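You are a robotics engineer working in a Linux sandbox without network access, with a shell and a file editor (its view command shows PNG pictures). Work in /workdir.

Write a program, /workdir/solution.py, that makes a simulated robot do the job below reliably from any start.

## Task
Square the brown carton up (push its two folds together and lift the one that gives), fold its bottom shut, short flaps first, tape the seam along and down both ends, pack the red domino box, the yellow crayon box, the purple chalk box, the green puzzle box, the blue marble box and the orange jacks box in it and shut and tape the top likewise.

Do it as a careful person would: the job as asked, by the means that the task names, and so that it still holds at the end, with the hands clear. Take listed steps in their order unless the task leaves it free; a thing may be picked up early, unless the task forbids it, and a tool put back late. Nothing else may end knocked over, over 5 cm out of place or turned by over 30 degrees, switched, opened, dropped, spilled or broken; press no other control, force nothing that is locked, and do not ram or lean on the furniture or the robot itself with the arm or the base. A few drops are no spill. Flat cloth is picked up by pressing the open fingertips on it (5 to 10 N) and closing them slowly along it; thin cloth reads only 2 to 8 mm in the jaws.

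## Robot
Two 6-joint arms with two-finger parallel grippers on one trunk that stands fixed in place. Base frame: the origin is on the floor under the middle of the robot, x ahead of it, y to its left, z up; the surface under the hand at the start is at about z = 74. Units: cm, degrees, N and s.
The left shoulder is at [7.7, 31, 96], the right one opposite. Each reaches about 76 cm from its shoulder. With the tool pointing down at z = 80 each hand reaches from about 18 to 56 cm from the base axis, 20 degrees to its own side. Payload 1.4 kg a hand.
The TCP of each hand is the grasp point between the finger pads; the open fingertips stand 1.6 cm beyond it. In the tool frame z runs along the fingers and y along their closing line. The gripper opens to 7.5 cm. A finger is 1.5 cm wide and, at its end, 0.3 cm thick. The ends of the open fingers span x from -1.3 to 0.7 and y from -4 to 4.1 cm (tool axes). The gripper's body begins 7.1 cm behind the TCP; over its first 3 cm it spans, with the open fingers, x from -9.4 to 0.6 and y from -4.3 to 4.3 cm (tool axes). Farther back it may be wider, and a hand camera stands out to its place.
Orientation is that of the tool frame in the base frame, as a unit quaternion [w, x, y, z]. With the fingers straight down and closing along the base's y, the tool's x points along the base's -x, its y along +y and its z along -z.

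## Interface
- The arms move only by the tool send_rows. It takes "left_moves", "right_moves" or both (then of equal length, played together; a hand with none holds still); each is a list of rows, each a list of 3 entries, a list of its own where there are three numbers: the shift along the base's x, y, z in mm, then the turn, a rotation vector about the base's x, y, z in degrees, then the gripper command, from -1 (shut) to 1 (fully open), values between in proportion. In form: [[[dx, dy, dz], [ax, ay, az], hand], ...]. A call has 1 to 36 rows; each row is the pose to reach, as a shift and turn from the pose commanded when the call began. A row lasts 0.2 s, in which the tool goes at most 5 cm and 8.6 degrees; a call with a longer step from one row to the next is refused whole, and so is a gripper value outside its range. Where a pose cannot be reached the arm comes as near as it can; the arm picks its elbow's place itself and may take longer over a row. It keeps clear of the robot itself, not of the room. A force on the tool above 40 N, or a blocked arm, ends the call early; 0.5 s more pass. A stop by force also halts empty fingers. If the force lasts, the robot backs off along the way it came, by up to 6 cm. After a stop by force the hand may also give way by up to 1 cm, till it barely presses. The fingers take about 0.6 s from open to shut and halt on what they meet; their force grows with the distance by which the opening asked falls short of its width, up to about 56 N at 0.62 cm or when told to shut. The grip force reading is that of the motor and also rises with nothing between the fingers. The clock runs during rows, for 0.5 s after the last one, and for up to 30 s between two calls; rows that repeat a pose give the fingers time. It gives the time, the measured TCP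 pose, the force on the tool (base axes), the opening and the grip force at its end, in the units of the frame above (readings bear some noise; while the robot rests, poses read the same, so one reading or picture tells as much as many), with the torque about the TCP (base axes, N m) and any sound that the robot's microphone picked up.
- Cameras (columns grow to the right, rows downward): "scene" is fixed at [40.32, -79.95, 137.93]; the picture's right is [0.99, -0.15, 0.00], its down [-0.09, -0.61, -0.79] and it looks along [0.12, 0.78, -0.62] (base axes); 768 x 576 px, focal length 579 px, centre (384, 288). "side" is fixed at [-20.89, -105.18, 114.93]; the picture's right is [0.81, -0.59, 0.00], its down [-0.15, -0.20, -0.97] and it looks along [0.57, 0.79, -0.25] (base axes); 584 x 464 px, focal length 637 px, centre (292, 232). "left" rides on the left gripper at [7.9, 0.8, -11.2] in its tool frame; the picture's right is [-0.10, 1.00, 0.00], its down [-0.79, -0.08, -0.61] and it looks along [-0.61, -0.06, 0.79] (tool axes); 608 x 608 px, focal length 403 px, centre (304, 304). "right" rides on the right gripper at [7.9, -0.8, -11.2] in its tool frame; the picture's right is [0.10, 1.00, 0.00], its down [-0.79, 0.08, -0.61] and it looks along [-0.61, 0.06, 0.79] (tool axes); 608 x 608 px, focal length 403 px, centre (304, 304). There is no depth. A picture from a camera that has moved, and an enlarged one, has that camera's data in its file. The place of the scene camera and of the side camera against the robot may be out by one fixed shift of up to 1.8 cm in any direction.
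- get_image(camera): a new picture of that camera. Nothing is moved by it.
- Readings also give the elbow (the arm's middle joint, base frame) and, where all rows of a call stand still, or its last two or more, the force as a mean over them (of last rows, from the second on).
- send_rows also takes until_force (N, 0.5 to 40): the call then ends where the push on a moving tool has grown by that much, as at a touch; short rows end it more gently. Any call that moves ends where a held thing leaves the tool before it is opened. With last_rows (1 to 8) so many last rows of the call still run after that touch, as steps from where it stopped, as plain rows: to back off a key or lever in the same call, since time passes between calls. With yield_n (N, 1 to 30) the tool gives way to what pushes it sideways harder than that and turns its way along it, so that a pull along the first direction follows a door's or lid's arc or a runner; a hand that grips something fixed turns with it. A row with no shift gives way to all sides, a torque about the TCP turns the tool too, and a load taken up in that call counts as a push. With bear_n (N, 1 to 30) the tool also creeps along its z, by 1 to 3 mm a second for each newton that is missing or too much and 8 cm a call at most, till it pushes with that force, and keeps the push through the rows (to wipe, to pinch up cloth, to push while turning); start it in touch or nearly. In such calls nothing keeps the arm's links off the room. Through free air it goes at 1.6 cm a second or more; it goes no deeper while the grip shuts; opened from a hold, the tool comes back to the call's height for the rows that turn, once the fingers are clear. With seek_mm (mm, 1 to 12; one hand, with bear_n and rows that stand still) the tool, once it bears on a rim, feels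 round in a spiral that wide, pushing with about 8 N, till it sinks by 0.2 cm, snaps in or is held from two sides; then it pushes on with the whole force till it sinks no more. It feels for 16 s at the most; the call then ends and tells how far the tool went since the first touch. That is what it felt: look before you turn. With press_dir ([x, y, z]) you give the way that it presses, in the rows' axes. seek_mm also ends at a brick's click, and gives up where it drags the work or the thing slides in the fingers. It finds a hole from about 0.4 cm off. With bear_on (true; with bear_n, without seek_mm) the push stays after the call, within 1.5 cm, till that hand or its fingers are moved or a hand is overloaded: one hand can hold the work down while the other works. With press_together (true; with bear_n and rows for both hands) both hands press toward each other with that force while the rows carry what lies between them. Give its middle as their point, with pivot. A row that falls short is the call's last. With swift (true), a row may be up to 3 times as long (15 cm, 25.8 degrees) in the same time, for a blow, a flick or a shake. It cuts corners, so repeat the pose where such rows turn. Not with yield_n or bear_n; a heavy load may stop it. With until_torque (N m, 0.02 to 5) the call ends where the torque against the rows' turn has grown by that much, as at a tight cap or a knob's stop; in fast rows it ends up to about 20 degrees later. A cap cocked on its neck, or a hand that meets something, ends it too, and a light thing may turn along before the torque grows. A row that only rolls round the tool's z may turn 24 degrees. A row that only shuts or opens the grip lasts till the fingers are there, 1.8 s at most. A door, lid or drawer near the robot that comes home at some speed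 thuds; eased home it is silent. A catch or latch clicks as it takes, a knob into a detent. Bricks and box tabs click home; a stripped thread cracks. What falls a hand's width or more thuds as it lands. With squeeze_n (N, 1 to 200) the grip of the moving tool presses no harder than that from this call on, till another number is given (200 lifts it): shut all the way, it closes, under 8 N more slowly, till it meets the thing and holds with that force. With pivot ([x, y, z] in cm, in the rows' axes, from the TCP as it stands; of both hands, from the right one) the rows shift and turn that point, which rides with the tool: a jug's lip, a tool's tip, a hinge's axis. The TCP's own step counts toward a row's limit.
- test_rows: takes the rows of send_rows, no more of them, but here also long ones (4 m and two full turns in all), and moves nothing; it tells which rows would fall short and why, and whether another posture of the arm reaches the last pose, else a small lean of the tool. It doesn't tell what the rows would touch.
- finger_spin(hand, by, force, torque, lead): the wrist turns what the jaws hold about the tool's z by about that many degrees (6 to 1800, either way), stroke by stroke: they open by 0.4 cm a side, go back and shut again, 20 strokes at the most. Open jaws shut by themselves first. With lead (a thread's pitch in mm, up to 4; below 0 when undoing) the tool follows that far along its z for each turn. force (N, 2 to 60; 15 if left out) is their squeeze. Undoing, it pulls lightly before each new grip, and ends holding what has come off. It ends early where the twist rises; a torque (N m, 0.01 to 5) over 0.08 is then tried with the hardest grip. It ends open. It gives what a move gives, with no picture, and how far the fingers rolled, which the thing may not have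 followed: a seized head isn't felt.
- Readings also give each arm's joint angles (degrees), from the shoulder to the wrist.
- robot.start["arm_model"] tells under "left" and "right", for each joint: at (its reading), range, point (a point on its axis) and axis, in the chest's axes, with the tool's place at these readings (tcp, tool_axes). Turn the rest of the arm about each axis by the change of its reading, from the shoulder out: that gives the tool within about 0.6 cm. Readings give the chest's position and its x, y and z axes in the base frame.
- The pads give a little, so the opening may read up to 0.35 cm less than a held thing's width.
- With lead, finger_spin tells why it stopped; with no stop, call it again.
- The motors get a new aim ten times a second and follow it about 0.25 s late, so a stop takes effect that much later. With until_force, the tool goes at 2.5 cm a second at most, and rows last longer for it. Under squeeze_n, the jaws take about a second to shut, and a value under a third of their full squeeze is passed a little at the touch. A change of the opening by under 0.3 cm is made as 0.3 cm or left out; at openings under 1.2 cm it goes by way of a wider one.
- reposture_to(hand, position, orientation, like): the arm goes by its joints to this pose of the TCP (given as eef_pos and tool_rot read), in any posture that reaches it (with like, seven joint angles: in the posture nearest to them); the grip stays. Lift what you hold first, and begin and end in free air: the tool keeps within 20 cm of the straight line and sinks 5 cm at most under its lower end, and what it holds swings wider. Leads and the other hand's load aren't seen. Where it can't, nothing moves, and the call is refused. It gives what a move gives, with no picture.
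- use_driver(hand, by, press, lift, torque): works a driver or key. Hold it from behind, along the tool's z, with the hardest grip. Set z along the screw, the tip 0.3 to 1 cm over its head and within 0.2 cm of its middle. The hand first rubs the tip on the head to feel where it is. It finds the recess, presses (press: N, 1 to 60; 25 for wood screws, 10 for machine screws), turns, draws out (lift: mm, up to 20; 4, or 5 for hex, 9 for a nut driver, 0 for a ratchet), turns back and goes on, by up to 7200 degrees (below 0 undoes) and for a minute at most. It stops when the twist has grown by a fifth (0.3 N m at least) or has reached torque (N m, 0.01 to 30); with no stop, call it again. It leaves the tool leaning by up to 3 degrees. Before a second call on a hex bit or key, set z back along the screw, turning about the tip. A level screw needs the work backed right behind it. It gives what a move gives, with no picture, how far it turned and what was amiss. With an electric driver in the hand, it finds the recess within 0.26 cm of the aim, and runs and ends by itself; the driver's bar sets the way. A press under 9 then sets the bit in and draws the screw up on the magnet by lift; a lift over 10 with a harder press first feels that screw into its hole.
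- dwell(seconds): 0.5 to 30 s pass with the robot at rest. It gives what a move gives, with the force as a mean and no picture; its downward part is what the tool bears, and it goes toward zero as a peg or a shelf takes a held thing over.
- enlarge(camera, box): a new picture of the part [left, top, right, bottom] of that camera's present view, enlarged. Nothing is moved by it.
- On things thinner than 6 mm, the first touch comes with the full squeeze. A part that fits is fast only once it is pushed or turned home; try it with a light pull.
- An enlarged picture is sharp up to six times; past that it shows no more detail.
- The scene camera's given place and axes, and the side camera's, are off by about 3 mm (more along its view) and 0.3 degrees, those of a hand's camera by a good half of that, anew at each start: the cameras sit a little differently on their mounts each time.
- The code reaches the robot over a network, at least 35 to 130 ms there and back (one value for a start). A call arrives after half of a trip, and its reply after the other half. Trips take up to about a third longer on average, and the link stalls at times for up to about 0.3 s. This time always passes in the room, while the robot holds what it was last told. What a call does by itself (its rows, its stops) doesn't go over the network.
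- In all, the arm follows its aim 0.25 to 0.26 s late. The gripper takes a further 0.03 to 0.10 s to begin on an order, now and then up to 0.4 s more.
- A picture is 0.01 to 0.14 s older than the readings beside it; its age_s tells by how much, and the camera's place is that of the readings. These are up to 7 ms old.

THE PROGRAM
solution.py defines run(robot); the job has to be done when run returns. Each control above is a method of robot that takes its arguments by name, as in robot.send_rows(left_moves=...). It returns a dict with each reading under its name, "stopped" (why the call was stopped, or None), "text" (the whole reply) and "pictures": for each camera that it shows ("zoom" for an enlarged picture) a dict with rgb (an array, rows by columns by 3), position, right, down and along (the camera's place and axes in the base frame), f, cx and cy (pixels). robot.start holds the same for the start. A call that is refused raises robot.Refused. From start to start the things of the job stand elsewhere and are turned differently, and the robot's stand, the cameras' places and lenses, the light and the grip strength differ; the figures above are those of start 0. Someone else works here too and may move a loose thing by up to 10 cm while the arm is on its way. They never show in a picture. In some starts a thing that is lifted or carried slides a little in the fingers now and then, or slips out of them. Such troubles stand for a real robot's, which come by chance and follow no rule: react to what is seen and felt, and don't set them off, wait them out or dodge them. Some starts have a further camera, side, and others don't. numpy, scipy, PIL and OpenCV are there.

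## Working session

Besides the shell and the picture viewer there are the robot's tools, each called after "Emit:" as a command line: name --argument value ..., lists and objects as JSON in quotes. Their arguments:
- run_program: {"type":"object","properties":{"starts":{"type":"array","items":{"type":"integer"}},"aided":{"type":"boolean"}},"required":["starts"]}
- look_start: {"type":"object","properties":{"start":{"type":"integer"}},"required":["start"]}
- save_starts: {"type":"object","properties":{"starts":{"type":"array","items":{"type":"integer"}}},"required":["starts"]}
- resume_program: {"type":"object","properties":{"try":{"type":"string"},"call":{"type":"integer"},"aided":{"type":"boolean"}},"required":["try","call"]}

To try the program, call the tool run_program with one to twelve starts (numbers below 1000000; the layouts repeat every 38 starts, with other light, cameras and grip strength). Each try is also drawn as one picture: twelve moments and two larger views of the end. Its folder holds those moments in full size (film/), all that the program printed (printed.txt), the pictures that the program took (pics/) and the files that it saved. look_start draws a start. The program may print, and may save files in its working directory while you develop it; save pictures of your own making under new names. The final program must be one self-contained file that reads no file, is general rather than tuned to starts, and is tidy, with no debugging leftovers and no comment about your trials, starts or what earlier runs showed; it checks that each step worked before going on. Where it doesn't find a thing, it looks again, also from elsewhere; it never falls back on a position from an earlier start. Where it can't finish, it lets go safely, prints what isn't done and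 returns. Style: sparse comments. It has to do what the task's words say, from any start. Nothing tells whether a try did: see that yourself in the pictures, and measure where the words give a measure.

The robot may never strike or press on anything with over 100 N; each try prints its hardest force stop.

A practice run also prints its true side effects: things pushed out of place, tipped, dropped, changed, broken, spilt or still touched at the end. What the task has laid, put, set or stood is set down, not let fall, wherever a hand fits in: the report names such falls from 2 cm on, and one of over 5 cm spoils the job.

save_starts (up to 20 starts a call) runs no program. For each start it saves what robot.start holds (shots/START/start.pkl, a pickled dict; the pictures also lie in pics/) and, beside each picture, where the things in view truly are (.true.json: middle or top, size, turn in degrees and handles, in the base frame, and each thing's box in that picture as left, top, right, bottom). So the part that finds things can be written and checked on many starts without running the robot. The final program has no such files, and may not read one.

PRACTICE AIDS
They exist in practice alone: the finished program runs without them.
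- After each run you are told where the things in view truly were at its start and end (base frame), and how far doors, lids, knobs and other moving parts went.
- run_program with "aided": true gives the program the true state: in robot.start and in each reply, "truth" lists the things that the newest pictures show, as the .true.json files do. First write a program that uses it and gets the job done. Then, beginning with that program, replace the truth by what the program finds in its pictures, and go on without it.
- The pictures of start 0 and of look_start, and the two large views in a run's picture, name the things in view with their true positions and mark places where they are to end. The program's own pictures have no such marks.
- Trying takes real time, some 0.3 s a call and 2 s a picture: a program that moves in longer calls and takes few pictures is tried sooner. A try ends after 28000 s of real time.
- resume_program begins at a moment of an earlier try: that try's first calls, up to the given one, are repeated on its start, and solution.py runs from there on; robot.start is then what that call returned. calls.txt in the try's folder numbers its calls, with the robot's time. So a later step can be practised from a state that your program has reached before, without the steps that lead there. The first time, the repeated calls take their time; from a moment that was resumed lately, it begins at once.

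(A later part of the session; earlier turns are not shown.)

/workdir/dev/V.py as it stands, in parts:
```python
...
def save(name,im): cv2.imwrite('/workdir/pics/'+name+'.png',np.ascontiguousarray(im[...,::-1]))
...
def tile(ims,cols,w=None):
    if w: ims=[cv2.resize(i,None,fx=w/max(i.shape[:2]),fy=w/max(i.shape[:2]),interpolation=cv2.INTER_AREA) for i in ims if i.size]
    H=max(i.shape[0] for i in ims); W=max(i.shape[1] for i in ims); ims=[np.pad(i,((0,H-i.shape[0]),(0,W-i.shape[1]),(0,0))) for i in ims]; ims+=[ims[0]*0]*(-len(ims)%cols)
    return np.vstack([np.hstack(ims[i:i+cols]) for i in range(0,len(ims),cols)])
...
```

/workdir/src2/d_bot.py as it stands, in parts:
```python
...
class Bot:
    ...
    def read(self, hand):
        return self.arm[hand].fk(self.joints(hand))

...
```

```bash
cd /workdir; cat src2/d_bot.py
```

```text
# ---------------------------------------------------------------- motion

FINGER = np.array([(0.7, 0, 1.6), (-1.3, 0, 1.6), (0.7, 0.3, 1.6), (-1.3, 0.3, 1.6), (0.7, 0, -0.5), (-3.2, 0, -0.5),
                   (-1, 1.0, -0.5), (0.7, 0, -3), (-5.6, 0, -3), (-1.5, 2.0, -3), (0.7, 0, -6.5), (-8.8, 0, -6.5),
                   (-0.5, 3.3, -6.5), (-4, 3.5, -6.5)])
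PALM = np.array([(x, y, z) for x in (-9.4, -4.4, 0.6) for y in (-4.5, 0, 4.5) for z in (-7.1, -11)])
LENS, SIGHT = vec(7.9, 0, -11.2), unit(vec(-0.61, 0, 0.79))
FINGER_EDGES = [(0, 4), (4, 7), (7, 10), (1, 5), (5, 8), (8, 11), (2, 6), (3, 6), (6, 9), (9, 12), (9, 13), (13, 11)]
MOST_LEAD = 9.9
TRUNK_FRONT, TRUNK_TOP = 18.0, 87.0
TRUNK = np.array(list(product((-8, TRUNK_FRONT), (-40, 40), (80, TRUNK_TOP))))


@lru_cache(maxsize=None)
def outline(opening):
    """Points strewn over the hand, in the tool's frame."""
    finger = np.vstack([np.linspace(FINGER[i], FINGER[j], 4) for i, j in FINGER_EDGES]) + (0, opening / 2, 0)
    camera = LENS + 1.6 * np.vstack([np.eye(3), -np.eye(3)])
    neck = [(-4.4 + 3.8 * cosd(a), 3.8 * sind(a), z) for a in range(0, 360, 45) for z in (-14, -18)]
    return np.vstack([finger, finger * (1, -1, 1), PALM, camera, np.linspace(LENS, (1, 0, -12), 4), neck])


class Arm(Linkage):
    """What one arm is meant to do, and the command that makes its soft joints do it."""

    def __init__(self, hand):
        super().__init__(hand)
        self.name, self.nominal, self.mount = hand, Linkage(hand), np.zeros(6)
        self.goal = self.sent = self.turning = None
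        self.adrift = False
        self.opening, self.push, self.way, self.trim = 7.5, np.zeros(3), np.zeros(6), np.zeros(6)
        self.lag = np.array([-STICTION, STICTION])
        self.carry()

    def carry(self, shape=None, grip=np.eye(4), weight=0.0, tip=FINGERTIP):
        """What the hand holds, the tool's pose in that thing's frame, its weight and the tool's point that counts."""
        self.load = apply(inv(grip), shape.rows[::3, 0]) if shape else np.zeros((0, 3))
        self.grip, self.weight, self.tip = grip, weight, tip

    def strength(self, T, push):
        """The share of this push that the arm can give before it counts as blocked."""
        q = self.ik(T)[0]
        return min(1.0, MOST_LEAD / (gap(self.fk(q + self.give(q, push, self.tip)), self.fk(q))[0] + 1e-6))

    def command(self, T, push):
        q, push = self.ik(T)[0], push * self.strength(T, push)
        moved = np.abs(q - self.turning) > 0.15
        self.way = np.where(moved, np.sign(q - self.turning), self.way)
        self.turning = np.where(moved, q, self.turning)
        lead = self.give(q, push, self.tip)
        if self.weight:
            lead += self.give(q, Z * self.weight, apply(inv(self.grip), 2.5 * Z))
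        q = np.clip(q + lead + self.trim + np.where(self.way > 0, self.lag[1], self.lag[0]), Q_LOW, Q_HIGH)
        q[2] = max(q[2], FORE_BEND + 6)
        return self.nominal.fk(q)

    def learn(self, before, now):
        """Notes by how much each joint has stopped short of its command, after a move through free air."""
        short = np.clip(self.nominal.ik(self.sent)[0] - now, -2.5, 2.5)
        for side, sign in enumerate((-1, 1)):
            telling = (self.way == sign) & ((now - before) * sign > 2)
            self.lag[side] += 0.35 * telling * (short - self.lag[side])

    def pieces(self, q, opening):
        """The arm as convex pieces, each of points and a radius."""
        shoulder, elbow, pitch, wrist, T = self.chain(q)
        fingers = [(apply(T, (FINGER + (0, opening / 2, 0)) * (1, s, 1)), 0.0) for s in (-1, 1)]
        links = ((apply(T, (-4.4, 0, -12)), wrist, 3.8, 2), (wrist, pitch, 4.6, 3), (pitch, elbow, 3.8, 6),
                 (elbow, shoulder, 4.3, 6), (apply(T, LENS), apply(T, (1, 0, -13)), 1.6, 3))
        return fingers + [(apply(T, PALM), 0.0)] + [(np.linspace(a, b, n), r) for a, b, r, n in links]

    def from_trunk(self, q):
        balls = self.balls(q)
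        balls = balls[np.linalg.norm(balls[:, :3] - self.base, axis=1) > 12]
        off = balls[:, [0, 2]] - (TRUNK_FRONT, TRUNK_TOP)
        return (np.linalg.norm(off.clip(0), axis=1) + off.max(1).clip(None, 0) - balls[:, 3] / 2).min()

    def balls(self, q, opening=None):
        pieces = self.pieces(q, self.opening if opening is None else opening) + [(apply(self.fk(q), self.load), 0.0)]
        return np.vstack([np.column_stack([pts, np.full(len(pts), r)]) for pts, r in pieces])


def distance(balls, others):
    return (np.linalg.norm(balls[:, None, :3] - others[:, :3], axis=2) - balls[:, 3:] - others[:, 3]).min()


class Bot:
    """Moves the hands through poses given in the base frame, and takes pictures."""

    def __init__(self, robot):
        self.robot, self.last, self.heard = robot, robot.start, ""
        self.arm = {h: Arm(h) for h in HANDS}
        self.scene, self.scene_error = robot.start["pictures"]["scene"], np.zeros(6)
        self.obstacles, self.gains, self.table = {}, {}, None
        for h, arm in self.arm.items():
            arm.opening, arm.turning = self.width(h), self.joints(h)
            arm.sent, arm.goal = self.reported(h), self.read(h)

    def reported(self, hand):
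        w, x, y, z = self.last[hand + "_tool_rot"]
        return pose(self.last[hand + "_eef_pos"], Rotation.from_quat([x, y, z, w]).as_matrix())

    def joints(self, hand):
        return self.arm[hand].nominal.ik(self.reported(hand))[0]

    def read(self, hand):
        return self.arm[hand].fk(self.joints(hand))

    def goal(self, hand):
        return self.arm[hand].goal

    def width(self, hand):
        return float(self.last[hand + "_gripper_width"])

    def tip(self, hand):
        return apply(self.read(hand), self.arm[hand].tip)

    def miss(self, hand):
        return self.tip(hand) - apply(self.goal(hand), self.arm[hand].tip)

    def idle(self, hands=HANDS):
        return [h for h in hands if not np.any(self.arm[h].push)]

    def cramped(self, hand, T):
        """Whether this command takes the arm close to the trunk or to the other arm."""
        return self.room(hand, self.arm[hand].nominal.ik(T)[0], but=("table", *self.obstacles)) < 1.5

    def send(self, rows, opening=None, **options):
        """Sends commands as they are, splitting long steps. Returns the reason if they were cut short."""
        rows = {h: [self.arm[h].sent] + r for h, r in rows.items()}
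        fine = {h: [] for h in rows}
        for i in range(1, len(next(iter(rows.values())))):
            steps = np.array([gap(r[i - 1], r[i]) for r in rows.values()]) / (4.9, 8.4)
            n = max(1, int(np.ceil(steps.max())))
            for h, r in rows.items():
                fine[h] += [blend(r[i - 1], r[i], (k + 1) / n) for k in range(n)]
        count, grips = len(next(iter(fine.values()))), {}
        for h in fine:
            arm = self.arm[h]
            old, arm.opening = arm.opening, (opening or {}).get(h, arm.opening)
            grips[h] = np.clip(2 * np.linspace(old, arm.opening, count + 1)[1:] / 7.5 - 1, -1, 1)
        for first in range(0, count, 36):
            moves = {}
            for h, r in fine.items():
                arm = self.arm[h]
                moves[h + "_moves"] = [[(10 * (T[:3, 3] - arm.sent[:3, 3])).tolist(),
                                        to_rotvec(T[:3, :3] @ arm.sent[:3, :3].T).tolist(), float(grip)]
                                       for T, grip in zip(r[first:first + 36], grips[h][first:])]
            try:
                if any(self.cramped(h, T) for h, r in fine.items() for T in r[first:first + 36][::-2]):
                    verdict = self.robot.test_rows(**moves)["text"]
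                    expect("fall short" not in verdict, verdict)
                self.last = self.robot.send_rows(**moves, **options)
            except self.robot.Refused as refusal:
                raise Failure(f"a move was refused: {refusal}")
            for h, r in fine.items():
                self.arm[h].sent = r[first:first + 36][-1]
            self.heard += "".join(line for line in self.last["text"].splitlines() if line.startswith("heard"))
            why = self.last["stopped"] or "; ".join(str(v) for k, v in self.last.items() if "out of reach" in k)
            if why and not self.resume(why, min(36, count - first)):
                halted, meant = HANDS if self.last["stopped"] else list(fine), {h: self.arm[h].sent for h in HANDS}
                for h in halted:
                    lag = 0 if self.last["stopped"] else np.where(self.arm[h].way > 0, *self.arm[h].lag[::-1])
                    self.arm[h].sent, self.arm[h].adrift = self.arm[h].nominal.fk(self.joints(h) + lag), True
                # a pinched flap that turns on its crease is reported as lost, though the jaws still have it
                lost = re.search(r"row (\d+) \((\w+) hand\).*left the tool", why)
                if lost and not self.arm[lost[2]].weight and self.width(lost[2]) > 0.1:
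                    done = min(first + int(lost[1]), count - 1)
                    return self.send({h: fine.get(h, [meant[h]] * count)[done:] for h in HANDS}, **options)
                for h in halted:
                    self.arm[h].goal, self.arm[h].push, self.arm[h].trim = self.read(h), np.zeros(3), np.zeros(6)
                return why
        return None

    def resume(self, why, rows):
        """A soft wrist that ends a call under a light load passes for blocked; then the commands are given anew."""
        blocked = re.search(rf"row {rows} \((\w+) hand\): the arm was blocked", why)
        arm = blocked and self.arm[blocked[1]]
        if not arm or not (arm.weight or np.any(arm.push)) or np.linalg.norm(self.miss(arm.name)) > 4.5:
            return False
        for hand in (OTHER[arm.name], arm.name):
            self.anchor(hand)
        return not any(arm.adrift for arm in self.arm.values())

    def anchor(self, hand):
        """After the robot has changed a command by itself: sets it to the one that is on record here."""
        arm = self.arm[hand]
        arm.adrift, (x, y, z, w) = True, Rotation.from_matrix(arm.sent[:3, :3]).as_quat()
        with suppress(self.robot.Refused):
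            self.last = self.robot.reposture_to(hand=hand, position=arm.sent[:3, 3].tolist(), orientation=[w, x, y, z],
                                                like=self.last[hand + "_joint angles"])
            arm.adrift = bool(self.last["stopped"])

    def press_together(self, force, rows):
        """For a moment, presses the shut hands toward each other harder than commands alone can."""
        still = [[[0, 0, 0], [0, 0, 0], -1]] * rows
        self.last = self.robot.send_rows(left_moves=still, right_moves=still, bear_n=force, press_together=True)
        for hand in HANDS:
            self.anchor(hand)

    def play(self, poses, push=None, **options):
        """One row for each pose; a hand's push changes evenly to the new one on the way."""
        poses = {**{h: [self.goal(h)] for h in push or {}}, **poses}
        count, rows = max(len(p) for p in poses.values()), {}
        for h, path in poses.items():
            arm = self.arm[h]
            old, new = arm.push, np.asarray((push or {}).get(h, arm.push), float)
            rows[h] = [arm.command(path[min(i, len(path) - 1)], old + (new - old) * (i + 1) / count)
                       for i in range(count)]
            arm.goal, arm.push = path[-1], new
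        why = self.send(rows, **options)
        if why:
            raise Failure(why)

    def move(self, step=2.5, turn=6.0, rows=1, **ways):
        """Straight lines through each hand's waypoints; the hands pass their waypoints together."""
        options = {k: ways.pop(k) for k in list(ways) if k not in HANDS}
        ways = {h: [self.goal(h)] + (w if isinstance(w, list) else [w]) for h, w in ways.items()}
        poses = {h: [] for h in ways}
        for i in range(1, max(len(w) for w in ways.values())):
            ends = {h: (w[min(i - 1, len(w) - 1)], w[min(i, len(w) - 1)]) for h, w in ways.items()}
            n = max(max(gap(*e)[0] / step, gap(*e)[1] / turn) for e in ends.values())
            n = max(rows, int(np.ceil(n - 1e-6)))
            for h, e in ends.items():
                poses[h] += [self.arm[h].eased(blend(*e, (k + 1) / n), self.arm[h].tip) for k in range(n)]
        if not options and self.idle(poses) == list(poses):
            poses = {h: path + path[-1:] * 2 for h, path in poses.items()}
        self.play(poses, **options)

    def press(self, rows=4, **forces):
        self.play({h: [self.goal(h)] * rows for h in forces}, forces)

    def settle(self, *hands, within=0.2, tries=3):
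        """In free air: trims the commands until the tips are where they are meant to be."""
        for _ in range(tries):
            off = [h for h in hands if np.linalg.norm(self.miss(h)) > within]
            if not off:
                break
            for h in off:
                arm = self.arm[h]
                error = arm.ik(arm.goal)[0] - self.joints(h)
                error[np.abs(error) < 0.2 * STICTION + 0.05] = 0
                reverse = error * arm.way < 0
                arm.trim = np.clip(arm.trim + np.where(reverse, 0.3, 0.9) * error, -2.5, 2.5)
                arm.way = np.where(error != 0, np.sign(error), arm.way)
            self.play({h: [self.goal(h)] * 2 for h in off})

    def creep(self, hand, path):
        """In free air, pose by pose: what the joints fall short by at each is added to the next command."""
        arm = self.arm[hand]
        for T in path:
            self.move(**{hand: T}, step=1.4, turn=3.5)
            if np.linalg.norm(self.miss(hand)) < 2.5:
                arm.trim = np.clip(arm.trim + 0.75 * (arm.ik(arm.goal)[0] - self.joints(hand)), -3, 3)

    def back_off(self, hand):
        """Takes the hand away from what it is close to."""
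        arm = self.arm[hand]
        for way in (3.2 * Z - 2.5 * arm.goal[:3, 2], 5 * Z, 5 * Z + 2 * X, 4 * Z + 4 * X):
            arm.goal = self.read(hand)
            if self.room(hand, self.joints(hand)) > 2:
                return
            with suppress(Failure):
                return self.move(**{hand: shifted(arm.goal, way)}, step=1.2)

    def jaws(self, rows=4, squeeze=None, **widths):
        """Sets the openings, in cm."""
        for h, w in widths.items():
            self.arm[h].opening = w
        options = {} if squeeze is None else {"squeeze_n": squeeze}
        if widths:
            self.send({h: [self.arm[h].sent] * rows for h in widths}, **options)

    def shut(self, *hands):
        """Shuts hands that are meant to be empty."""
        for rows in (2, 4):
            self.jaws(**{h: 0 for h in hands}, rows=rows)
            caught = {h: min(self.width(h) + 3, 7.5) for h in hands if self.width(h) > 1.0}
            if not caught:
                return
        self.jaws(**caught)
        raise Failure("the fingers are not free")

    def room(self, hand, q, opening=None, but=()):
        """How far the arm, at these joint angles, keeps from all else, and its load from the table's edge."""
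        arm, other = self.arm[hand], self.arm[OTHER[hand]]
        balls = arm.balls(q, opening)
        gaps = [distance(balls, other.balls(other.ik(other.goal)[0])) - 4.5, arm.from_trunk(q)]
        gaps += [(shape.clearance(apply(inv(T), balls[:, :3])) - balls[:, 3]).min()
                 for name, (shape, T) in self.obstacles.items() if name not in but]
        if "table" not in but:
            gaps.append((balls[:, 2] - balls[:, 3]).min() - TABLE - 3)
            if arm.weight:
                gaps.append(self.table.inset([(arm.fk(q) @ inv(arm.grip))[:3, 3]]) - 3)
        return min(gaps)

    def route(self, hand, stations, step):
        arm, path = self.arm[hand], [stations[0]]
        for a, b in zip(stations, stations[1:]):
            probe = [arm.fk(a + (b - a) * t) for t in np.linspace(0, 1, 5)]
            n = 4 * max(max(gap(A, B)[0] / step, gap(A, B)[1] / (2 * step)) for A, B in zip(probe, probe[1:]))
            path += list(np.linspace(a, b, int(np.ceil(n)) + 1)[1:])
        return path

    def travel(self, hand, goal, step=3.5):
        """Goes by the joints, over or round whatever is in the way."""
        arm = self.arm[hand]
        ends = [self.goal(hand), arm.eased(goal, arm.tip)]
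        if arm.margin(ends[1]) < -1:
            raise Failure(f"the {hand} hand cannot reach {goal[:3, 3].round()}")
        qs = [arm.ik(T)[0] for T in ends]
        tight = [min(self.room(hand, q), 2.5) - 0.3 for q in qs]

        def aside(T, up, back, out=0):
            U = shifted(T, up * Z + back * unit((arm.base - T[:3, 3]) * (1, 1, 0)) + out * arm.side * Y)
            return arm.ik(arm.eased(U, arm.tip))[0]

        def slack(path, floor):
            least = np.inf
            for i, q in enumerate(path):
                wanted = min(2.5, tight[0] + 0.5 * i, tight[1] + 0.5 * (len(path) - 1 - i))
                least = min(least, self.room(hand, q) - wanted)
                if least < floor:
                    break
            return least

        detours = [(0, 0), (5, 0), (10, 0), (16, 2), (3, 9), (11, 10), (20, 10), (8, 18), (3, 2, 16)]
        best = (-np.inf, None)
        for first, second in sorted(((a, b) for a in detours for b in detours), key=lambda p: sum(p[0] + p[1])):
            vias = [aside(T, *d) for T, d in zip(ends, (first, second)) if any(d)]
            if all((q > Q_LOW).all() and (q < Q_HIGH).all() for q in vias):
                path = self.route(hand, [qs[0], *vias, qs[1]], step)
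                best = max(best, (slack(path, best[0]), path), key=lambda b: b[0])
                if best[0] >= 0:
                    break
        if best[0] < -2:
            raise Failure(f"the {hand} hand finds no free way to {goal[:3, 3].round()}")
        if arm.adrift:
            self.anchor(hand)
        arm.trim = np.zeros(6)
        self.play({hand: [arm.fk(q) for q in best[1][1:]] + [ends[1]] * 3})
        if not arm.weight and not arm.adrift:
            arm.learn(best[1][max(-5, -len(best[1]))], self.joints(hand))

    def veil(self, hand, q, points):
        """The share of the points that the arm, at these joint angles, hides from the scene camera."""
        balls, eye = self.arm[hand].balls(q), np.asarray(self.scene["position"])
        rays = (points - eye) / np.linalg.norm(points - eye, axis=1, keepdims=True)
        off = np.linalg.norm(np.cross(balls[:, None, :3] - eye, rays), axis=2)
        return (off < 1.25 * balls[:, 3:] + 2.5).any(0).mean()

    def rests(self, hand):
        """Joint angles at which the hand is up and out of the way."""
        arm = self.arm[hand]
        turns = [rot(Z, arm.side * azimuth) for azimuth in range(-30, 76, 15)]
        poses = [pose(arm.base + R @ vec(r, 0, 6), R @ aim(leaning(X, 10), -X)) for R in turns for r in (19, 28)]
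        return [q for q, _ in map(arm.ik, poses) if self.room(hand, q) > 5]

    def stand_back(self, points, hands=HANDS):
        """Takes the hands up and out of the scene camera's way to the points."""
        for h in self.idle(hands):
            arm = self.arm[h]
            now = arm.ik(arm.goal)[0]
            choices = [now] * int(self.room(h, now) > 3) + self.rests(h)
            if choices:
                q = min(choices, key=lambda q: self.veil(h, q, points) + 0.002 * gap(arm.fk(q), arm.goal)[0])
                if q is not now:
                    self.travel(h, arm.fk(q))

    def make_way(self, hand, *poses):
        """Takes the other arm back if it is near the hand's way through these poses."""
        arm, other = self.arm[hand], self.arm[OTHER[hand]]
        stations = [arm.ik(arm.eased(T, arm.tip))[0] for T in (arm.goal, *poses)]
        way = np.vstack([arm.balls(a + t * (b - a)) for a, b in zip(stations, stations[1:]) for t in (0.5, 0.75, 1)])
        if self.idle([other.name]) and distance(way, other.balls(other.ik(other.goal)[0])) < 7.5:
            rest = max(self.rests(other.name), default=None,
                       key=lambda q: min(12, distance(way, other.balls(q))) - 0.02 * gap(other.fk(q), other.goal)[0])
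            if rest is not None:
                self.travel(other.name, other.fk(rest))

    def picture(self, camera, around=None, radius=0.0):
        """A new picture; of the scene camera, enlarged about a point."""
        if camera in HANDS:
            self.last = self.robot.dwell(seconds=0.5)
        if around is None or camera != "scene":
            return self.robot.get_image(camera=camera)["pictures"][camera]
        whole = View(self.scene, camera_pose(self.scene))
        height, width = whole.free.shape
        half = np.array([4 / 3, 1]) * whole.f * radius / np.linalg.norm(around - whole.T[:3, 3])
        half *= min(1.0, width / 2 / half[0], height / 2 / half[1])
        middle = np.clip(whole.project(around), half, (width, height) - half)
        box = [int(c) for c in (*(middle - half), *(middle + half))]
        return self.robot.enlarge(camera=camera, box=box)["pictures"]["zoom"]

    def lens(self, view):
        """The true pose of a view's camera, as far as the errors of the robot are known."""
        if view.camera not in HANDS:
            return nudged(view.given, self.scene_error)
        arm = self.arm[view.camera]
        return nudged(arm.fk(view.joints) @ inv(arm.nominal.fk(view.joints)) @ view.given, arm.mount)

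    def view(self, camera, around=None, radius=0.0, picture=None):
        picture = picture or self.picture(camera, around, radius)
        view = View(picture, camera_pose(picture))
        view.camera, view.given = camera, view.T
        view.joints = self.joints(camera) if camera in HANDS else None
        view.T = self.lens(view)
        for h, arm in self.arm.items():
            pieces = arm.pieces(self.joints(h), self.width(h))
            for pts, radius in pieces[:3] if h == camera else pieces:
                view.cover(pts, 1.25 * radius + (0.6 if h == camera else 1.2))
        if self.gains.get(camera) is None:
            self.gains[camera] = view.cast()
        view.develop(np.ones(3) if self.gains[camera] is None else self.gains[camera])
        return view


def camera_pose(picture):
    left, _, right = np.linalg.svd(np.column_stack([picture[k] for k in ("right", "down", "along")]).astype(float))
    return pose(picture["position"], left @ right)


def watching(target, eye, side):
    """The tool's pose with its camera at the eye and the target in the free upper half of the picture."""
    sight = rot(Y, 14) @ SIGHT
    return reaching(eye, aim(np.asarray(target) - eye, side) @ aim(sight, X).T, LENS)
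```

```bash
cd /workdir; cat exp/x2.py; cat exp/f3.py; cat exp/dev2.py; cat mk.sh; cat dev/sq.sh; cat dev/strokes.py
```

```text
import textwrap
P=dict(lift=0.8,force=1.0,low=0.7,step=1.0,up=0.0)
_src=open('/workdir/src2/g_hand.py').read(); _src=textwrap.dedent(_src[_src.index('    def clamp('):_src.index('    def slide(')])
for a,b in (("out, 0.8)","out, P['lift'])"),("shape.middle - 0.7","shape.middle - P['low']"),("step=1.0, turn=4","step=P['step'], turn=4*P['step']"),("-force * outward(h, i)","-force * P['force'] * outward(h, i) + P['up']*Z"),
   ("    bot.move(**hands(i, out + 0.5)","    snap('end'); brief('   '); log('   F',[bot.last[h+'_contact_force'] for h in HANDS])\n    bot.move(**hands(i, out + 0.5)")):
    assert a in _src,a; _src=_src.replace(a,b)
exec(_src); Handler.clamp=clamp
def main(robot):
    j=upgrade(begin(robot,FROM)); b=j.bot; resync(j,438)
    sh=j.things['carton'][0]; j.things['carton']=sh,placed(50.9,-12.1,88); j.see_carton(reach=3,turn=12,free=HANDS)
    base=dict(P)
    for opt in ({},{'lift':2.0},{'low':3.0},{'force':1.5},{'step':.5},{'up':1.5},{}):
        P.update(base); P.update(opt); log('OPT',opt)
        if j.where('carton')[0,3]<49: j.clamp(X,placed(51,-13,90))
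        j.clamp(X,placed(43,-13,90))
NAMES=['cal','survey','room','square','stand','half','turned','taped','upright',*TOYS,'half2','turned2','taped2','end']
def main(robot):
    j=begin(robot,FROM); FROM and upgrade(j); steps=dict(zip(NAMES,j.steps())); name=FROM and FROM.split('/')[1]
    if FROM: j.held={h:(*t,None,5.5)[:4] for h,t in j.held.items()}; sh=j.things['carton'][0]; j.things['carton']=(UPRIGHT if sh.roll==90 and name in ('upright','back',*TOYS) else sh),j.where('carton'); sh.__dict__.setdefault('flaps',(0,0,0))
    for name in NAMES[NAMES.index({'back':'orange'}.get(name,name))+1 if FROM else 0:NAMES.index(TO)+1]:
        j.persist(steps[name][1])
        if name in ('survey','room','end'): report(j)
        if name in TOYS: toys(j,name)
        if name=='room': log('  spot',j.spot)
        checkpoint(j,name)
    if TO=='end': j.leave(); log('DONE')

# ---- development helpers
import json, pickle, time, os, traceback
np.set_printoptions(precision=2, suppress=True, linewidth=200)
_LOG = open('log.txt', 'a'); _TR = open('trace.txt', 'a'); _JL = open('joints.pk', 'ab'); DRY = False; _J = [None]; _N = [0]; _T = {}; _T0 = time.time()
def log(*a):
    print(*a, file=_LOG, flush=True)
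def origin(skip=()):
    skip=(*skip,'creep')
    fs = [f for f in traceback.extract_stack() if f.filename.endswith('solution.py') and not f.name.startswith(('_', '<', 'origin')) and f.name not in skip]
    return '>'.join(f'{f.name}:{f.lineno}' for f in fs[-2:])
class Counter:
    def __init__(self, robot, n=0):
        self._r, self.n, self.start, self.Refused = robot, n, robot.start, robot.Refused
    def __getattr__(self, name):
        f = getattr(self._r, name)
        def g(**k):
            self.n += 1; r = f(**k)
            if not DRY and name in ('send_rows', 'dwell') and _J[0]:
                b = _J[0].bot; old, b.last = b.last, r
                pickle.dump((self.n, name, k, {h: (a.nominal.ik(a.sent)[0], b.joints(h), a.way.copy(), a.trim.copy(), a.push.copy(), a.weight, r[h+"_contact_force"], r["stopped"]) for h, a in b.arm.items()}), _JL); _JL.flush(); b.last = old
            if r.get('truth') and r.get('pictures'): _T.update({t['name']: dict(t, n=self.n) for t in r['truth']})
            return r
        return g
class _P(pickle.Pickler):
    def persistent_id(self, o):
        if isinstance(o, type) and globals().get(o.__name__) is o and o.__module__ == Bot.__module__: return o.__name__
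        if isinstance(o, Counter): return 'robot'
class _U(pickle.Unpickler):
    def persistent_load(self, k): return self.robot if k == 'robot' else globals()[k]
def checkpoint(j, name):
    if DRY: log('#', name); return
    with open(name + '.ck', 'wb') as f: _P(f).dump((j.bot.robot.n, _N[0], j))
    log(f'CHECKPOINT {name} call {j.bot.robot.n} t {j.bot.last["clock"]} real {time.time()-_T0:.0f}')
def begin(robot, ck=None):
    rob = Counter(robot)
    if ck is None: _J[0] = Job(rob)
    else:
        u = _U(open('/workdir/runs/' + ck + '.ck', 'rb')); u.robot = rob; rob.n, _N[0], _J[0] = u.load()
        for a in _J[0].bot.arm.values(): a.__dict__.setdefault('lag', np.array([-STICTION, STICTION]))
    return _J[0]
def fresh(): return {k: t for k, t in _T.items() if t['n'] >= _J[0].bot.robot.n - 3}
def flaps(T): return {''.join(w[0] for w in k.split()[2:]): t['now'] for k, t in T.items() if k.startswith('brown carton') and 'now' in t}
def cshort(T=None):
    T = fresh() if T is None else T; f = flaps(T); c = T.get('brown carton'); w = f.get('lw', f.get('rw', 180 - f['bw'] if 'bw' in f else None))
    return (f"{c['centre']} yaw {c['yaw']} tilt {c['tilt']}" if c else '-') + f' wall {w} ' + ' '.join(f'{k}={v:.0f}' for k, v in sorted(f.items()) if k.endswith('f') and abs(v) > 2)
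def keep(v, tag):
    _N[0] += 1; name = f's{_N[0]:03d}_{tag}_{v.camera}'; cv2.imwrite(name + '.png', v.raw[..., ::-1]); j = _J[0]
    with open(name + '.pk', 'wb') as f: _P(f).dump(dict(T=v.T, f=v.f, c=v.centre, free=np.packbits(v.free > .5), gains=j.bot.gains.get(v.camera), things={k: t for k, t in j.things.items()}, truth=fresh(), camera=v.camera))
_view = Bot.view
def _viewed(self, camera, around=None, radius=0.0, picture=None):
    picture = picture or self.picture(camera, around, radius); v = _view(self, camera, picture=picture); v.raw = picture['rgb']
    if not DRY: keep(v, origin(('view', 'glance', 'sweep', 'snap')).split('>')[-1].split(':')[0])
    return v
Bot.view = _viewed
def snap(tag='', cam='side', around=None, r=24):
    j = _J[0]; b = j.bot
    if DRY: return
    if cam == 'side' and not hasattr(b, 'side'):
        try: b.side = b.robot.get_image(camera='side')['pictures']['side']
        except Exception: b.side = None
    if cam == 'side' and b.side is None: cam = 'scene'
    around = j.where('carton')[:3, 3] + 11 * Z if around is None else np.asarray(around, float)
    if cam == 'side':
        old, b.scene = b.scene, b.side; whole = View(b.side, camera_pose(b.side)); b.scene = old
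        H, W = whole.free.shape; s = whole.f * r / np.linalg.norm(around - whole.T[:3, 3]); uv = whole.project(around)
        p = b.robot.enlarge(camera='side', box=[int(c) for c in (max(0, uv[0] - s * 4 / 3), max(0, uv[1] - s), min(W, uv[0] + s * 4 / 3), min(H, uv[1] + s))])['pictures']['zoom']
    else: p = b.picture(cam, around, r)
    _N[0] += 1; cv2.imwrite(f's{_N[0]:03d}_{tag}_snap.png', p['rgb'][..., ::-1]); log('  TRUE', tag, cshort())
def brief(tag, hands=HANDS):
    b = _J[0].bot; log(f"  {tag} " + ' | '.join(f"{h[0]} {b.tip(h).round(1)} e{b.miss(h).round(1)} w{b.width(h)}" for h in hands))
def show(T): return f'({T[0,3]:.1f},{T[1,3]:.1f},{yaw_of(T):.0f})'
_send = Bot.send
def _sent(self, rows, opening=None, **o):
    why = _send(self, rows, opening, **o)
    if not DRY:
        print(self.robot.n, origin(('play', 'move', 'press')), *[f"{h[0]} {self.tip(h).round(1)} e{self.miss(h).round(1)} r{gap(self.read(h), self.goal(h))[1]:.0f} w{self.width(h)}" + (f" p{self.arm[h].push.round(0)}" if np.any(self.arm[h].push) else '') for h in HANDS if h in rows or np.any(self.arm[h].push)], *[l for l in self.last['text'].splitlines() if l.startswith('heard')], file=_TR, flush=True)
    if why: log('  !! STOP', origin(('play', 'move', 'press', 'settle', 'travel')), why[:130])
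    return why
Bot.send = _sent
_play = Bot.play
def _played(self, poses, push=None, **o):
    for h, path in poses.items():
        ms = [self.arm[h].ik(T) for T in path]; i = int(np.argmin([m[1] for m in ms]))
        if ms[i][1] < -1: log('  !! REACH', origin(('play', 'move', 'press', 'settle')), h, path[i][:3, 3], ms[i][0].round(0), round(ms[i][1], 1))
    return _play(self, poses, push, **o)
Bot.play = _played
_see = Lookout.see_carton
def _seen(self, shapes=None, guess=None, *a, **k):
    g = self.where('carton') if guess is None else guess; views = _see(self, shapes, guess, *a, **k); sh, T = self.things['carton']
    if not DRY:
        s = Sighting(views, sh, T, (.2,)); log(f'  see {origin(("see_carton",))} {show(g)}->{show(T)} r{sh.roll} w{sh.wall} n{s.count} sh{s.share:.2f} sc{s.score:.2f} v{len(views)} |', cshort())
    return views
Lookout.see_carton = _seen
_adjust = adjust
def adjust(bot, fits, T):
    U, m = _adjust(bot, fits, T); log('  cal', ''.join(v.camera[0] for v, _ in fits), m.round(0).astype(int), show(U), bot.arm['left'].offset.round(1), bot.arm['right'].offset.round(1)); return U, m
def true_of(name):
    return next((t for k, t in _T.items() if k.startswith(name if name != 'gun' else 'red tape gun') and (name == 'gun' or k.endswith('box'))), None)
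def report(j):
    out = []
    for k, (s, T) in j.things.items():
        t = true_of(k) if k in TOYS or k == 'gun' else None
        if t and k == 'gun': T = T @ pose((-4.0, -.8, 0))
        out.append(f'{k}{show(T)}' + (f'e{(T[:2,3]-t["centre"][:2]).round(1)}{wrap(yaw_of(T)-t["yaw"],180):.0f}' if t else ''))
    log('  ', ' '.join(out))
_Failure_init = Failure.__init__
def _failing(self, *a):
    _Failure_init(self, *a); log('  !! FAIL', origin(('expect', 'play', 'move', 'press', 'settle')), str(a[0])[:100] if a else '')
Failure.__init__ = _failing
_run = run
def run(robot):
    try: main(robot)
    except Exception as e:
        log('ABORT', repr(e)[:200], [(f.name, f.lineno) for f in traceback.extract_tb(e.__traceback__)][1:])
        if not DRY and 'carton' in _J[0].things: snap('abort', r=30)
def watch(fn, every=1, split=0, r=24):
    """after each move made by the function fn: log the truth and keep a picture"""
    old = Bot.move; k = [0]
    def move(self, *a, **o):
        hands = [h for h in HANDS if h in o]; line = sys._getframe(1).f_lineno
        if sys._getframe(1).f_code.co_name != fn: return old(self, *a, **o)
        parts = [o]
        if split and all(isinstance(o[h], list) for h in hands): parts = [{**o, **{h: o[h][i] for h in hands}} for i in range(len(o[hands[0]]))]
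        elif split and not any(isinstance(o[h], list) for h in hands) and any(np.any(self.arm[h].push) for h in hands):
            n = max(1, int(max(gap(self.goal(h), o[h])[0] for h in hands) / split)); parts = [{**o, **{h: blend(self.goal(h), o[h], (i + 1) / n) for h in hands}} for i in range(n)]
        for p in parts:
            old(self, *a, **p)
            if not DRY and any(np.any(self.arm[h].push) for h in HANDS):
                k[0] += 1
                if k[0] % every == 0: snap(f'{fn}{line}', r=r); brief('    ')
    Bot.move = move
import sys
def watch2(fn, r=26, parts=3):
    """after each move made by fn (lists of waypoints in a few parts): log the truth and keep a picture"""
    old = Bot.move
    def move(self, *a, **o):
        if sys._getframe(1).f_code.co_name != fn or DRY: return old(self, *a, **o)
        hands = [h for h in HANDS if h in o]; n = max(len(o[h]) if isinstance(o[h], list) else 1 for h in hands)
        for ix in np.array_split(np.arange(n), min(parts, n)):
            old(self, *a, **{**o, **{h: [o[h][i] for i in ix] for h in hands if isinstance(o[h], list)}})
            snap(f'{fn}{sys._getframe(1).f_lineno}', r=r); brief('    ', hands)
    Bot.move = move

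_tape_seen = Gunner.tape_seen
def _tseen(self, B, view):
    r = [6, 22] if DRY else _tape_seen(self, B, view); log('  tape', np.round(r, 1), 'rips', self.bot.heard.count('rip'), 'snap' in self.bot.heard); return r
Gunner.tape_seen = _tseen
_held = Gunner.see_gun_held
def _hseen(self):
    if DRY: return
    a = self.bot.arm['right']; g = a.grip; _held(self); G = self.bot.read('right') @ inv(a.grip); t = true_of('gun')
    log('  held', difference(g, a.grip).round(1), 'mid', apply(G, (-4, -.8, 2.9)).round(1), 'tilt %.0f' % np.degrees(np.arccos(G[2, 2])), t and (t['centre'], t['tilt']))
Gunner.see_gun_held = _hseen
def toys(j, n):
    t = true_of(n)
    if t: log('  TOY', n, apply(inv(j.where('carton')), t['centre']).round(1), round(wrap(t['yaw'] - yaw_of(j.where('carton')), 180)), t['tilt'])
def upgrade(j):
    j.bot.table=j.table
    if hasattr(j,'spot'): j.__dict__.setdefault('landing', j.spot + (0, 0.8 * (j.spot[0] - 43)))
    sh=j.things['carton'][0]; sh.__dict__.setdefault('limp', sh.roll<=0 and sh.roll>-180 and max(sh.flaps)<45)
    return j
_up=upgrade
def upgrade(j):
    _up(j); sh,T=j.things.get('gun',(None,None))
    if sh is not None: j.things['gun']=next((s for s in FALLEN_GUNS if s.roll==getattr(sh,'roll',0)),GUN),T
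    return j
def resync(j, n):
    """for a resume from a call between checkpoints"""
    b=j.bot; b.last=b.robot.start; b.robot.n=n
    for h,a in b.arm.items(): a.sent,a.goal,a.push,a.trim,a.opening,a.adrift,a.turning=b.reported(h),b.read(h),0*Z,np.zeros(6),b.width(h),True,b.joints(h)
def go_on(j,frm,to):
    steps=dict(zip(NAMES,j.steps()))
    for name in NAMES[NAMES.index(frm)+1:NAMES.index(to)+1]:
        j.persist(steps[name][1])
        if name in ('survey','room','end'): report(j)
        if name in TOYS: toys(j,name)
        checkpoint(j,name)
    if to=='end': j.leave(); log('DONE')
NAMES=['cal','survey','room','square','stand','half','turned','taped','upright',*TOYS,'half2','turned2','taped2','end']
_srch=Lookout.search
def _search(self,name,*a,**k):
    _srch(self,name,*a,**k); t=true_of(name); log('  found',name,getattr(self.things[name][0],'roll',''),show(self.where(name)),t and (t['centre'],t['yaw'],t['tilt']))
Lookout.search=_search
_persist=Job.persist
def _persisting(self,step,*a):
    def loud(f):
        def g(*a):
            try: return f(*a)
            except Failure: raise
            except Exception as e:
                log('  !! FAIL CRASH',repr(e)[:150],[(f.name,f.lineno) for f in traceback.extract_tb(e.__traceback__)][-4:]); raise
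        return g
    self.recover=loud(lambda:Job.recover(self))
    try: return _persist(self,loud(step),*a)
    finally: del self.recover
Job.persist=_persisting
_resume=Bot.resume
def _resumed(self,why,rows):
    m={h:self.miss(h).round(1) for h in HANDS}; ok=_resume(self,why,rows)
    if 'blocked' in why: log('  !! RESUME',ok,origin(('play','move','press','settle','travel','send')),why[:30],m,{h:self.miss(h).round(1) for h in HANDS})
    return ok
Bot.resume=_resumed
_si=Job.see_inside
def _see_inside(self,name):
    s=_si(self,name); t=true_of(name); m=apply(s.T,s.shape.size[2]/2*Z)
    log('  inside',name,s.shape.size,s.count,'sh%.2f sc%.2f'%(s.share,s.score),s.fair,apply(inv(self.where('carton')),m),'tilt %.0f'%np.degrees(np.arccos(s.T[2,2])),t and ((m-t['centre']).round(1),round(wrap(yaw_of(s.T)-t['yaw'],180)),t['tilt'],self.bot.robot.n-t['n'])); return s
Job.see_inside=_see_inside
_li=Job.look_inside
def _look_inside(self):
    old=self.inside; r=_li(self); log('  more',r,{k[0]:round(float(v-old[k]),1) for k,v in self.inside.items() if abs(v-old[k])>1}); return r
Job.look_inside=_look_inside
#!/bin/bash
# usage: mk.sh exp/file.py  -> solution.py = src2/*.py + dev2 + file
cd /workdir; cat src2/*.py exp/dev2.py "$@" > solution.py; python3 -m py_compile solution.py && echo built
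sed 's/wall [0-9.]*.*//;s/r-*90 w90.*|/|/;s/see [^(]*//;s/w0.0//g' $1 | awk '/TRUE|^ *l /{printf "%s",$0; next}{print}' | sed 's/  */ /g' | cut -c1-220
import glob,re,sys,numpy as np
lo=int(sys.argv[1]) if len(sys.argv)>1 else 105
for d in sorted(glob.glob('/workdir/runs/[0-9]*_start*')):
    n=d.split('/')[-1]
    if int(n[:3])<lo: continue
    try: L=open(d+'/log.txt').read().splitlines()
    except: continue
    c='';out=[];tot=0
    for l in L:
        if l.startswith('CHECKPOINT'): c=l.split()[1]
        m=re.search(r'clamp:\d+ \(([-\d.]+),([-\d.]+),([-\d]+)\)->\(([-\d.]+),([-\d.]+),([-\d]+)\) r(-?\d+)',l)
        if m:
            a=list(map(float,m.groups())); tot+=1
            e=np.hypot(a[3]-a[0],a[4]-a[1])
            if e>3.5: out.append(f"{c}:r{a[6]:.0f} {a[3]-a[0]:.0f},{a[4]-a[1]:.0f} y{a[2]:.0f} {' '.join(re.findall(r'.tf=[1-3]?\d(?!\d)',l))}")
    if out: print(n,tot,len(out),'|'.join(out[:4]))
```

```bash
cd /workdir; bash dev/sq.sh runs/128*/log.txt | head -60; grep -n "clamp" runs/128*/trace.txt | head -40 | cut -c1-200
```

```text
 (50.9,-12.1,88)->(50.8,-12.1,88) | [58.5, -12.0, 86.1] yaw 88.0 tilt 90 
OPT {}
 TRUE end [59.0, -12.5, 86.1] yaw 91.0 tilt 90 l [42.5 -4. 87.3] e[-1. -2.4 1. ] | r [ 42.6 -23.2 86.4] e[-0.3 1.5 0.1] F [[4.7, -2.8, -1.5], [4.9, -1.0, -0.6]]
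 (43.0,-13.0,90)->(51.4,-13.1,92) | [59.0, -12.5, 86.1] yaw 91.0 tilt 90 
OPT {'lift': 2.0}
 TRUE end [59.1, -12.6, 86.1] yaw 90.0 tilt 90 l [42.5 -3.8 87.9] e[-0.8 -2. 0.4] | r [ 42.4 -22.8 88.1] e[-0.5 2.1 0.6] F [[5.7, -2.5, -1.3], [4.3, -1.6, -0.8]]
 (43.0,-13.0,90)->(51.4,-13.1,91) | [59.1, -12.6, 86.1] yaw 90.0 tilt 90 
OPT {'low': 3.0}
 TRUE end [59.3, -12.4, 86.2] yaw 91.0 tilt 90 l [42.5 -4.1 84.6] e[-0.8 -2.1 0.6] | r [ 42.4 -22.7 84.6] e[-0.5 2.2 0.6] F [[5.0, -1.5, -0.9], [3.9, -1.4, -1.1]]
 (43.0,-13.0,90)->(51.7,-13.0,91) | [59.3, -12.4, 86.1] yaw 91.0 tilt 90 
OPT {'force': 1.5}
 TRUE end [54.7, -12.5, 86.3] yaw 90.0 tilt 90 l [43.3 -1.6 84.9] e[-0.3 0.7 -1.4] | r [ 43.2 -24.7 86.4] e[0.1 0.3 0.1] F [[7.0, 12.2, -1.5], [5.2, -13.1, -1.5]]
 (43.0,-13.0,90)->(46.9,-12.9,90) | [54.6, -12.5, 86.1] yaw 90.0 tilt 90 
OPT {'step': 0.5}
 TRUE end [54.5, -12.4, 86.1] yaw 91.0 tilt 90 l [51. -1.5 86.5] e[-0.2 -0.2 0.2] | r [ 51. -24.6 87. ] e[0.3 0.2 0.7] F [[-11.6, 8.0, 0.5], [-7.4, -6.1, 0.1]]
 (51.0,-13.0,90)->(46.8,-13.0,91) | [54.5, -12.4, 86.1] yaw 91.0 tilt 90 
 TRUE end [51.6, -12.2, 86.1] yaw 92.0 tilt 90 l [43.1 -1.5 85.9] e[-0. 0.3 -0.4] | r [ 43.1 -24.7 86.3] e[ 0.3 0.1 -0. ] F [[7.0, 6.9, -0.2], [6.0, -9.7, -0.3]]
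 (43.0,-13.0,90)->(43.9,-12.8,92) | [51.5, -12.1, 86.1] yaw 92.0 tilt 90 
OPT {'up': 1.5}
 TRUE end [51.6, -12.5, 86.1] yaw 92.0 tilt 90 l [51. -1.5 87.5] e[ 0.1 -0.4 1.2] | r [ 50.9 -24.6 87.4] e[0.4 0. 1.1] F [[-10.3, 8.5, -0.1], [-6.0, -6.0, -0.2]]
 (51.0,-13.0,90)->(44.0,-13.2,92) | [51.6, -12.4, 86.1] yaw 92.0 tilt 90 
 TRUE end [51.2, -12.1, 86.4] yaw 92.0 tilt 90 l [42.9 -1.5 86.5] e[-0.4 0.1 0.2] | r [ 43. -24.7 86.7] e[0.5 0.1 0.4] F [[-9.3, 10.9, -0.6], [4.1, -10.4, -0.5]]
 (43.0,-13.0,90)->(43.5,-12.8,92) | [51.2, -12.2, 86.1] yaw 92.0 tilt 90 
OPT {}
 TRUE end [50.5, -12.1, 86.1] yaw 94.0 tilt 90 l [51.1 -1.6 86.3] e[ 0.1 -0.2 0. ] | r [ 50.8 -24.6 86.9] e[0.3 0.2 0.6] F [[-9.7, 3.6, -0.5], [-7.8, -3.3, -0.6]]
 (51.0,-13.0,90)->(42.3,-10.9,102) | [49.7, -8.9, 86.1] yaw 101.0 tilt 90 
 TRUE end [51.0, -12.2, 86.1] yaw 92.0 tilt 90 l [43.1 -1.7 86.3] e[0.2 0.2 0. ] | r [ 43.1 -24.8 86.3] e[ 0.2 -0.1 -0. ] F [[-6.6, 9.9, -0.1], [5.5, -8.5, 0.4]]
 (43.0,-13.0,90)->(43.2,-12.9,93) | [50.9, -12.1, 86.1] yaw 92.0 tilt 90 
```

```bash
cd /workdir; ls runs/128*/ | grep snap; cat dev/V.py | head -60
```

```text
s065_end_snap.png
s073_end_snap.png
s081_end_snap.png
s089_end_snap.png
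s094_end_snap.png
s099_end_snap.png
s104_end_snap.png
s112_end_snap.png
s117_end_snap.png
s125_end_snap.png
import glob, pickle, json, os, sys, time
for _f in sorted(glob.glob('/workdir/src2/*.py')): exec(open(_f).read())
np.set_printoptions(precision=2, suppress=True, linewidth=200)
def save(name,im): cv2.imwrite('/workdir/pics/'+name+'.png',np.ascontiguousarray(im[...,::-1]))
def truths(s):
    T={}
    for f in glob.glob(f'/workdir/shots/{s}/pics/*.true.json'):
        d=json.load(open(f)); d=d if isinstance(d,list) else d.get('things',d)
        for t in d: T.setdefault(t['name'],t)
    return T
def flat_true(T):
    ref={'left wall':(-3.5,0),'back wall':(15,0),'right wall':(18.5,0),'front bottom flap':(0,-8.4),'front top flap':(0,8.4),'back bottom flap':(15,-8.4),'back top flap':(15,8.4),'left bottom flap':(-3.5,-8),'left top flap':(-3.5,8),'right bottom flap':(18.5,-8),'right top flap':(18.5,8)}
    A=np.array([v for k,v in ref.items() if 'brown carton '+k in T]); B=np.array([T['brown carton '+k]['centre'][:2] for k in ref if 'brown carton '+k in T])
    a,b=A-A.mean(0),B-B.mean(0); yaw=atand((a[:,0]*b[:,1]-a[:,1]*b[:,0]).sum(),(a*b).sum()); R=rot(Z,yaw)
    return pose((*(B.mean(0)-R[:2,:2]@A.mean(0)),74),R)@pose((7.5,0,0))
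class Fake:
    def __init__(self,start): self.start=start
def startbot(s): return Bot(Fake(pickle.load(open(f'/workdir/shots/{s}/start.pkl','rb'))))
def load(f):
    d=pickle.load(open(f[:-4]+'.pkl','rb')); p=d['pic']; p['rgb']=cv2.imread(f)[...,::-1].copy(); d['T']={t['name']:t for t in d.get('truth') or []}
    return p,d
def loadview(b,f):
    p,d=load(f); b.last=d['last']; v=b.view(f[:-4].split('_')[-1],picture=p); v.truth=d['T']; return v
def draw(v,items,k=1.0,mask=True,crop=None):
    im=cv2.resize((v.rgb*255*(.55+.45*v.free[...,None] if mask else 1)).astype('u1'),None,fx=k,fy=k,interpolation=cv2.INTER_CUBIC); allp=[]
    for sh,T in items:
        p,al,ac,out,_=sh.seen_from(apply(inv(T),v.T[:3,3])); allp.append(v.project(apply(T,p))*k)
        for a,b,o in zip(v.project(apply(T,p-.15*al))*k-.5,v.project(apply(T,p+.15*al))*k-.5,out):
            if np.abs(a).max()<5000 and np.abs(b).max()<5000: cv2.line(im,tuple((a*8).round().astype(int).tolist()),tuple((b*8).round().astype(int).tolist()),(255,0,255) if o else (0,255,0),1,cv2.LINE_AA,3)
    if crop:
        P=np.vstack(allp); lo=np.maximum(P.min(0)-crop,0).astype(int); hi=np.maximum((P.max(0)+crop).astype(int),lo+5); im=im[lo[1]:hi[1],lo[0]:hi[0]]
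    return im
def tile(ims,cols,w=None):
    if w: ims=[cv2.resize(i,None,fx=w/max(i.shape[:2]),fy=w/max(i.shape[:2]),interpolation=cv2.INTER_AREA) for i in ims if i.size]
    H=max(i.shape[0] for i in ims); W=max(i.shape[1] for i in ims); ims=[np.pad(i,((0,H-i.shape[0]),(0,W-i.shape[1]),(0,0))) for i in ims]; ims+=[ims[0]*0]*(-len(ims)%cols)
    return np.vstack([np.hstack(ims[i:i+cols]) for i in range(0,len(ims),cols)])
def calibrated(s):
    b=startbot(s); a,b.scene_error,b.G=pickle.load(open(f'/tmp/cal{s}.pkl','rb'))
    for h in a: b.arm[h].offset,b.arm[h].shift,b.arm[h].mount=a[h]
    return b
def jsonview(b,f,h,w=7.5):
    p=json.load(open(f[:-4]+'.json')); p['rgb']=cv2.imread(f)[...,::-1].copy()
    if h in HANDS:
        st=b.robot.start; b.last=st; M=inv(b.reported(h))@camera_pose(st['pictures'][h]); T=camera_pose(p)@inv(M); x,y,z,ww=Rotation.from_matrix(T[:3,:3]).as_quat()
        b.last={**st,h+'_eef_pos':T[:3,3],h+'_tool_rot':[ww,x,y,z],h+'_gripper_width':w}
    return b.view(h,picture=p)
def fitted(s):
    b=startbot(s); v=b.view('scene',picture=b.last['pictures']['scene']); v.T=pickle.load(open('/tmp/scenefits.pkl','rb'))[s]; return b,v
class _U(pickle.Unpickler):
    def persistent_load(self, k): return None if k=='robot' else globals().get(k) or globals()['Lookout']
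def kept(f):
    d=_U(open(f[:-4]+'.pk','rb')).load(); rgb=cv2.imread(f)[...,::-1].copy(); v=View(dict(rgb=rgb,f=d['f'],cx=d['c'][0],cy=d['c'][1]),d['T'])
    v.free=np.unpackbits(d['free'])[:rgb[...,0].size].reshape(rgb.shape[:2]).astype('f4'); v.develop(np.ones(3) if d['gains'] is None else d['gains']); v.things,v.truth,v.camera=d['things'],d['truth'],d['camera']; return v
def ck(name): return _U(open('/workdir/runs/'+name+'.ck','rb')).load()[2]
```

```bash
cd /workdir; python3 -c "
exec(open('dev/V.py').read())
d=glob.glob('runs/128*')[0]
ims=[cv2.imread(d+'/'+n)[...,::-1] for n in ('s089_end_snap.png','s094_end_snap.png','s104_end_snap.png','s112_end_snap.png')]
save('a',tile(ims,2,w=760))
"
```

```text
(no output)
```

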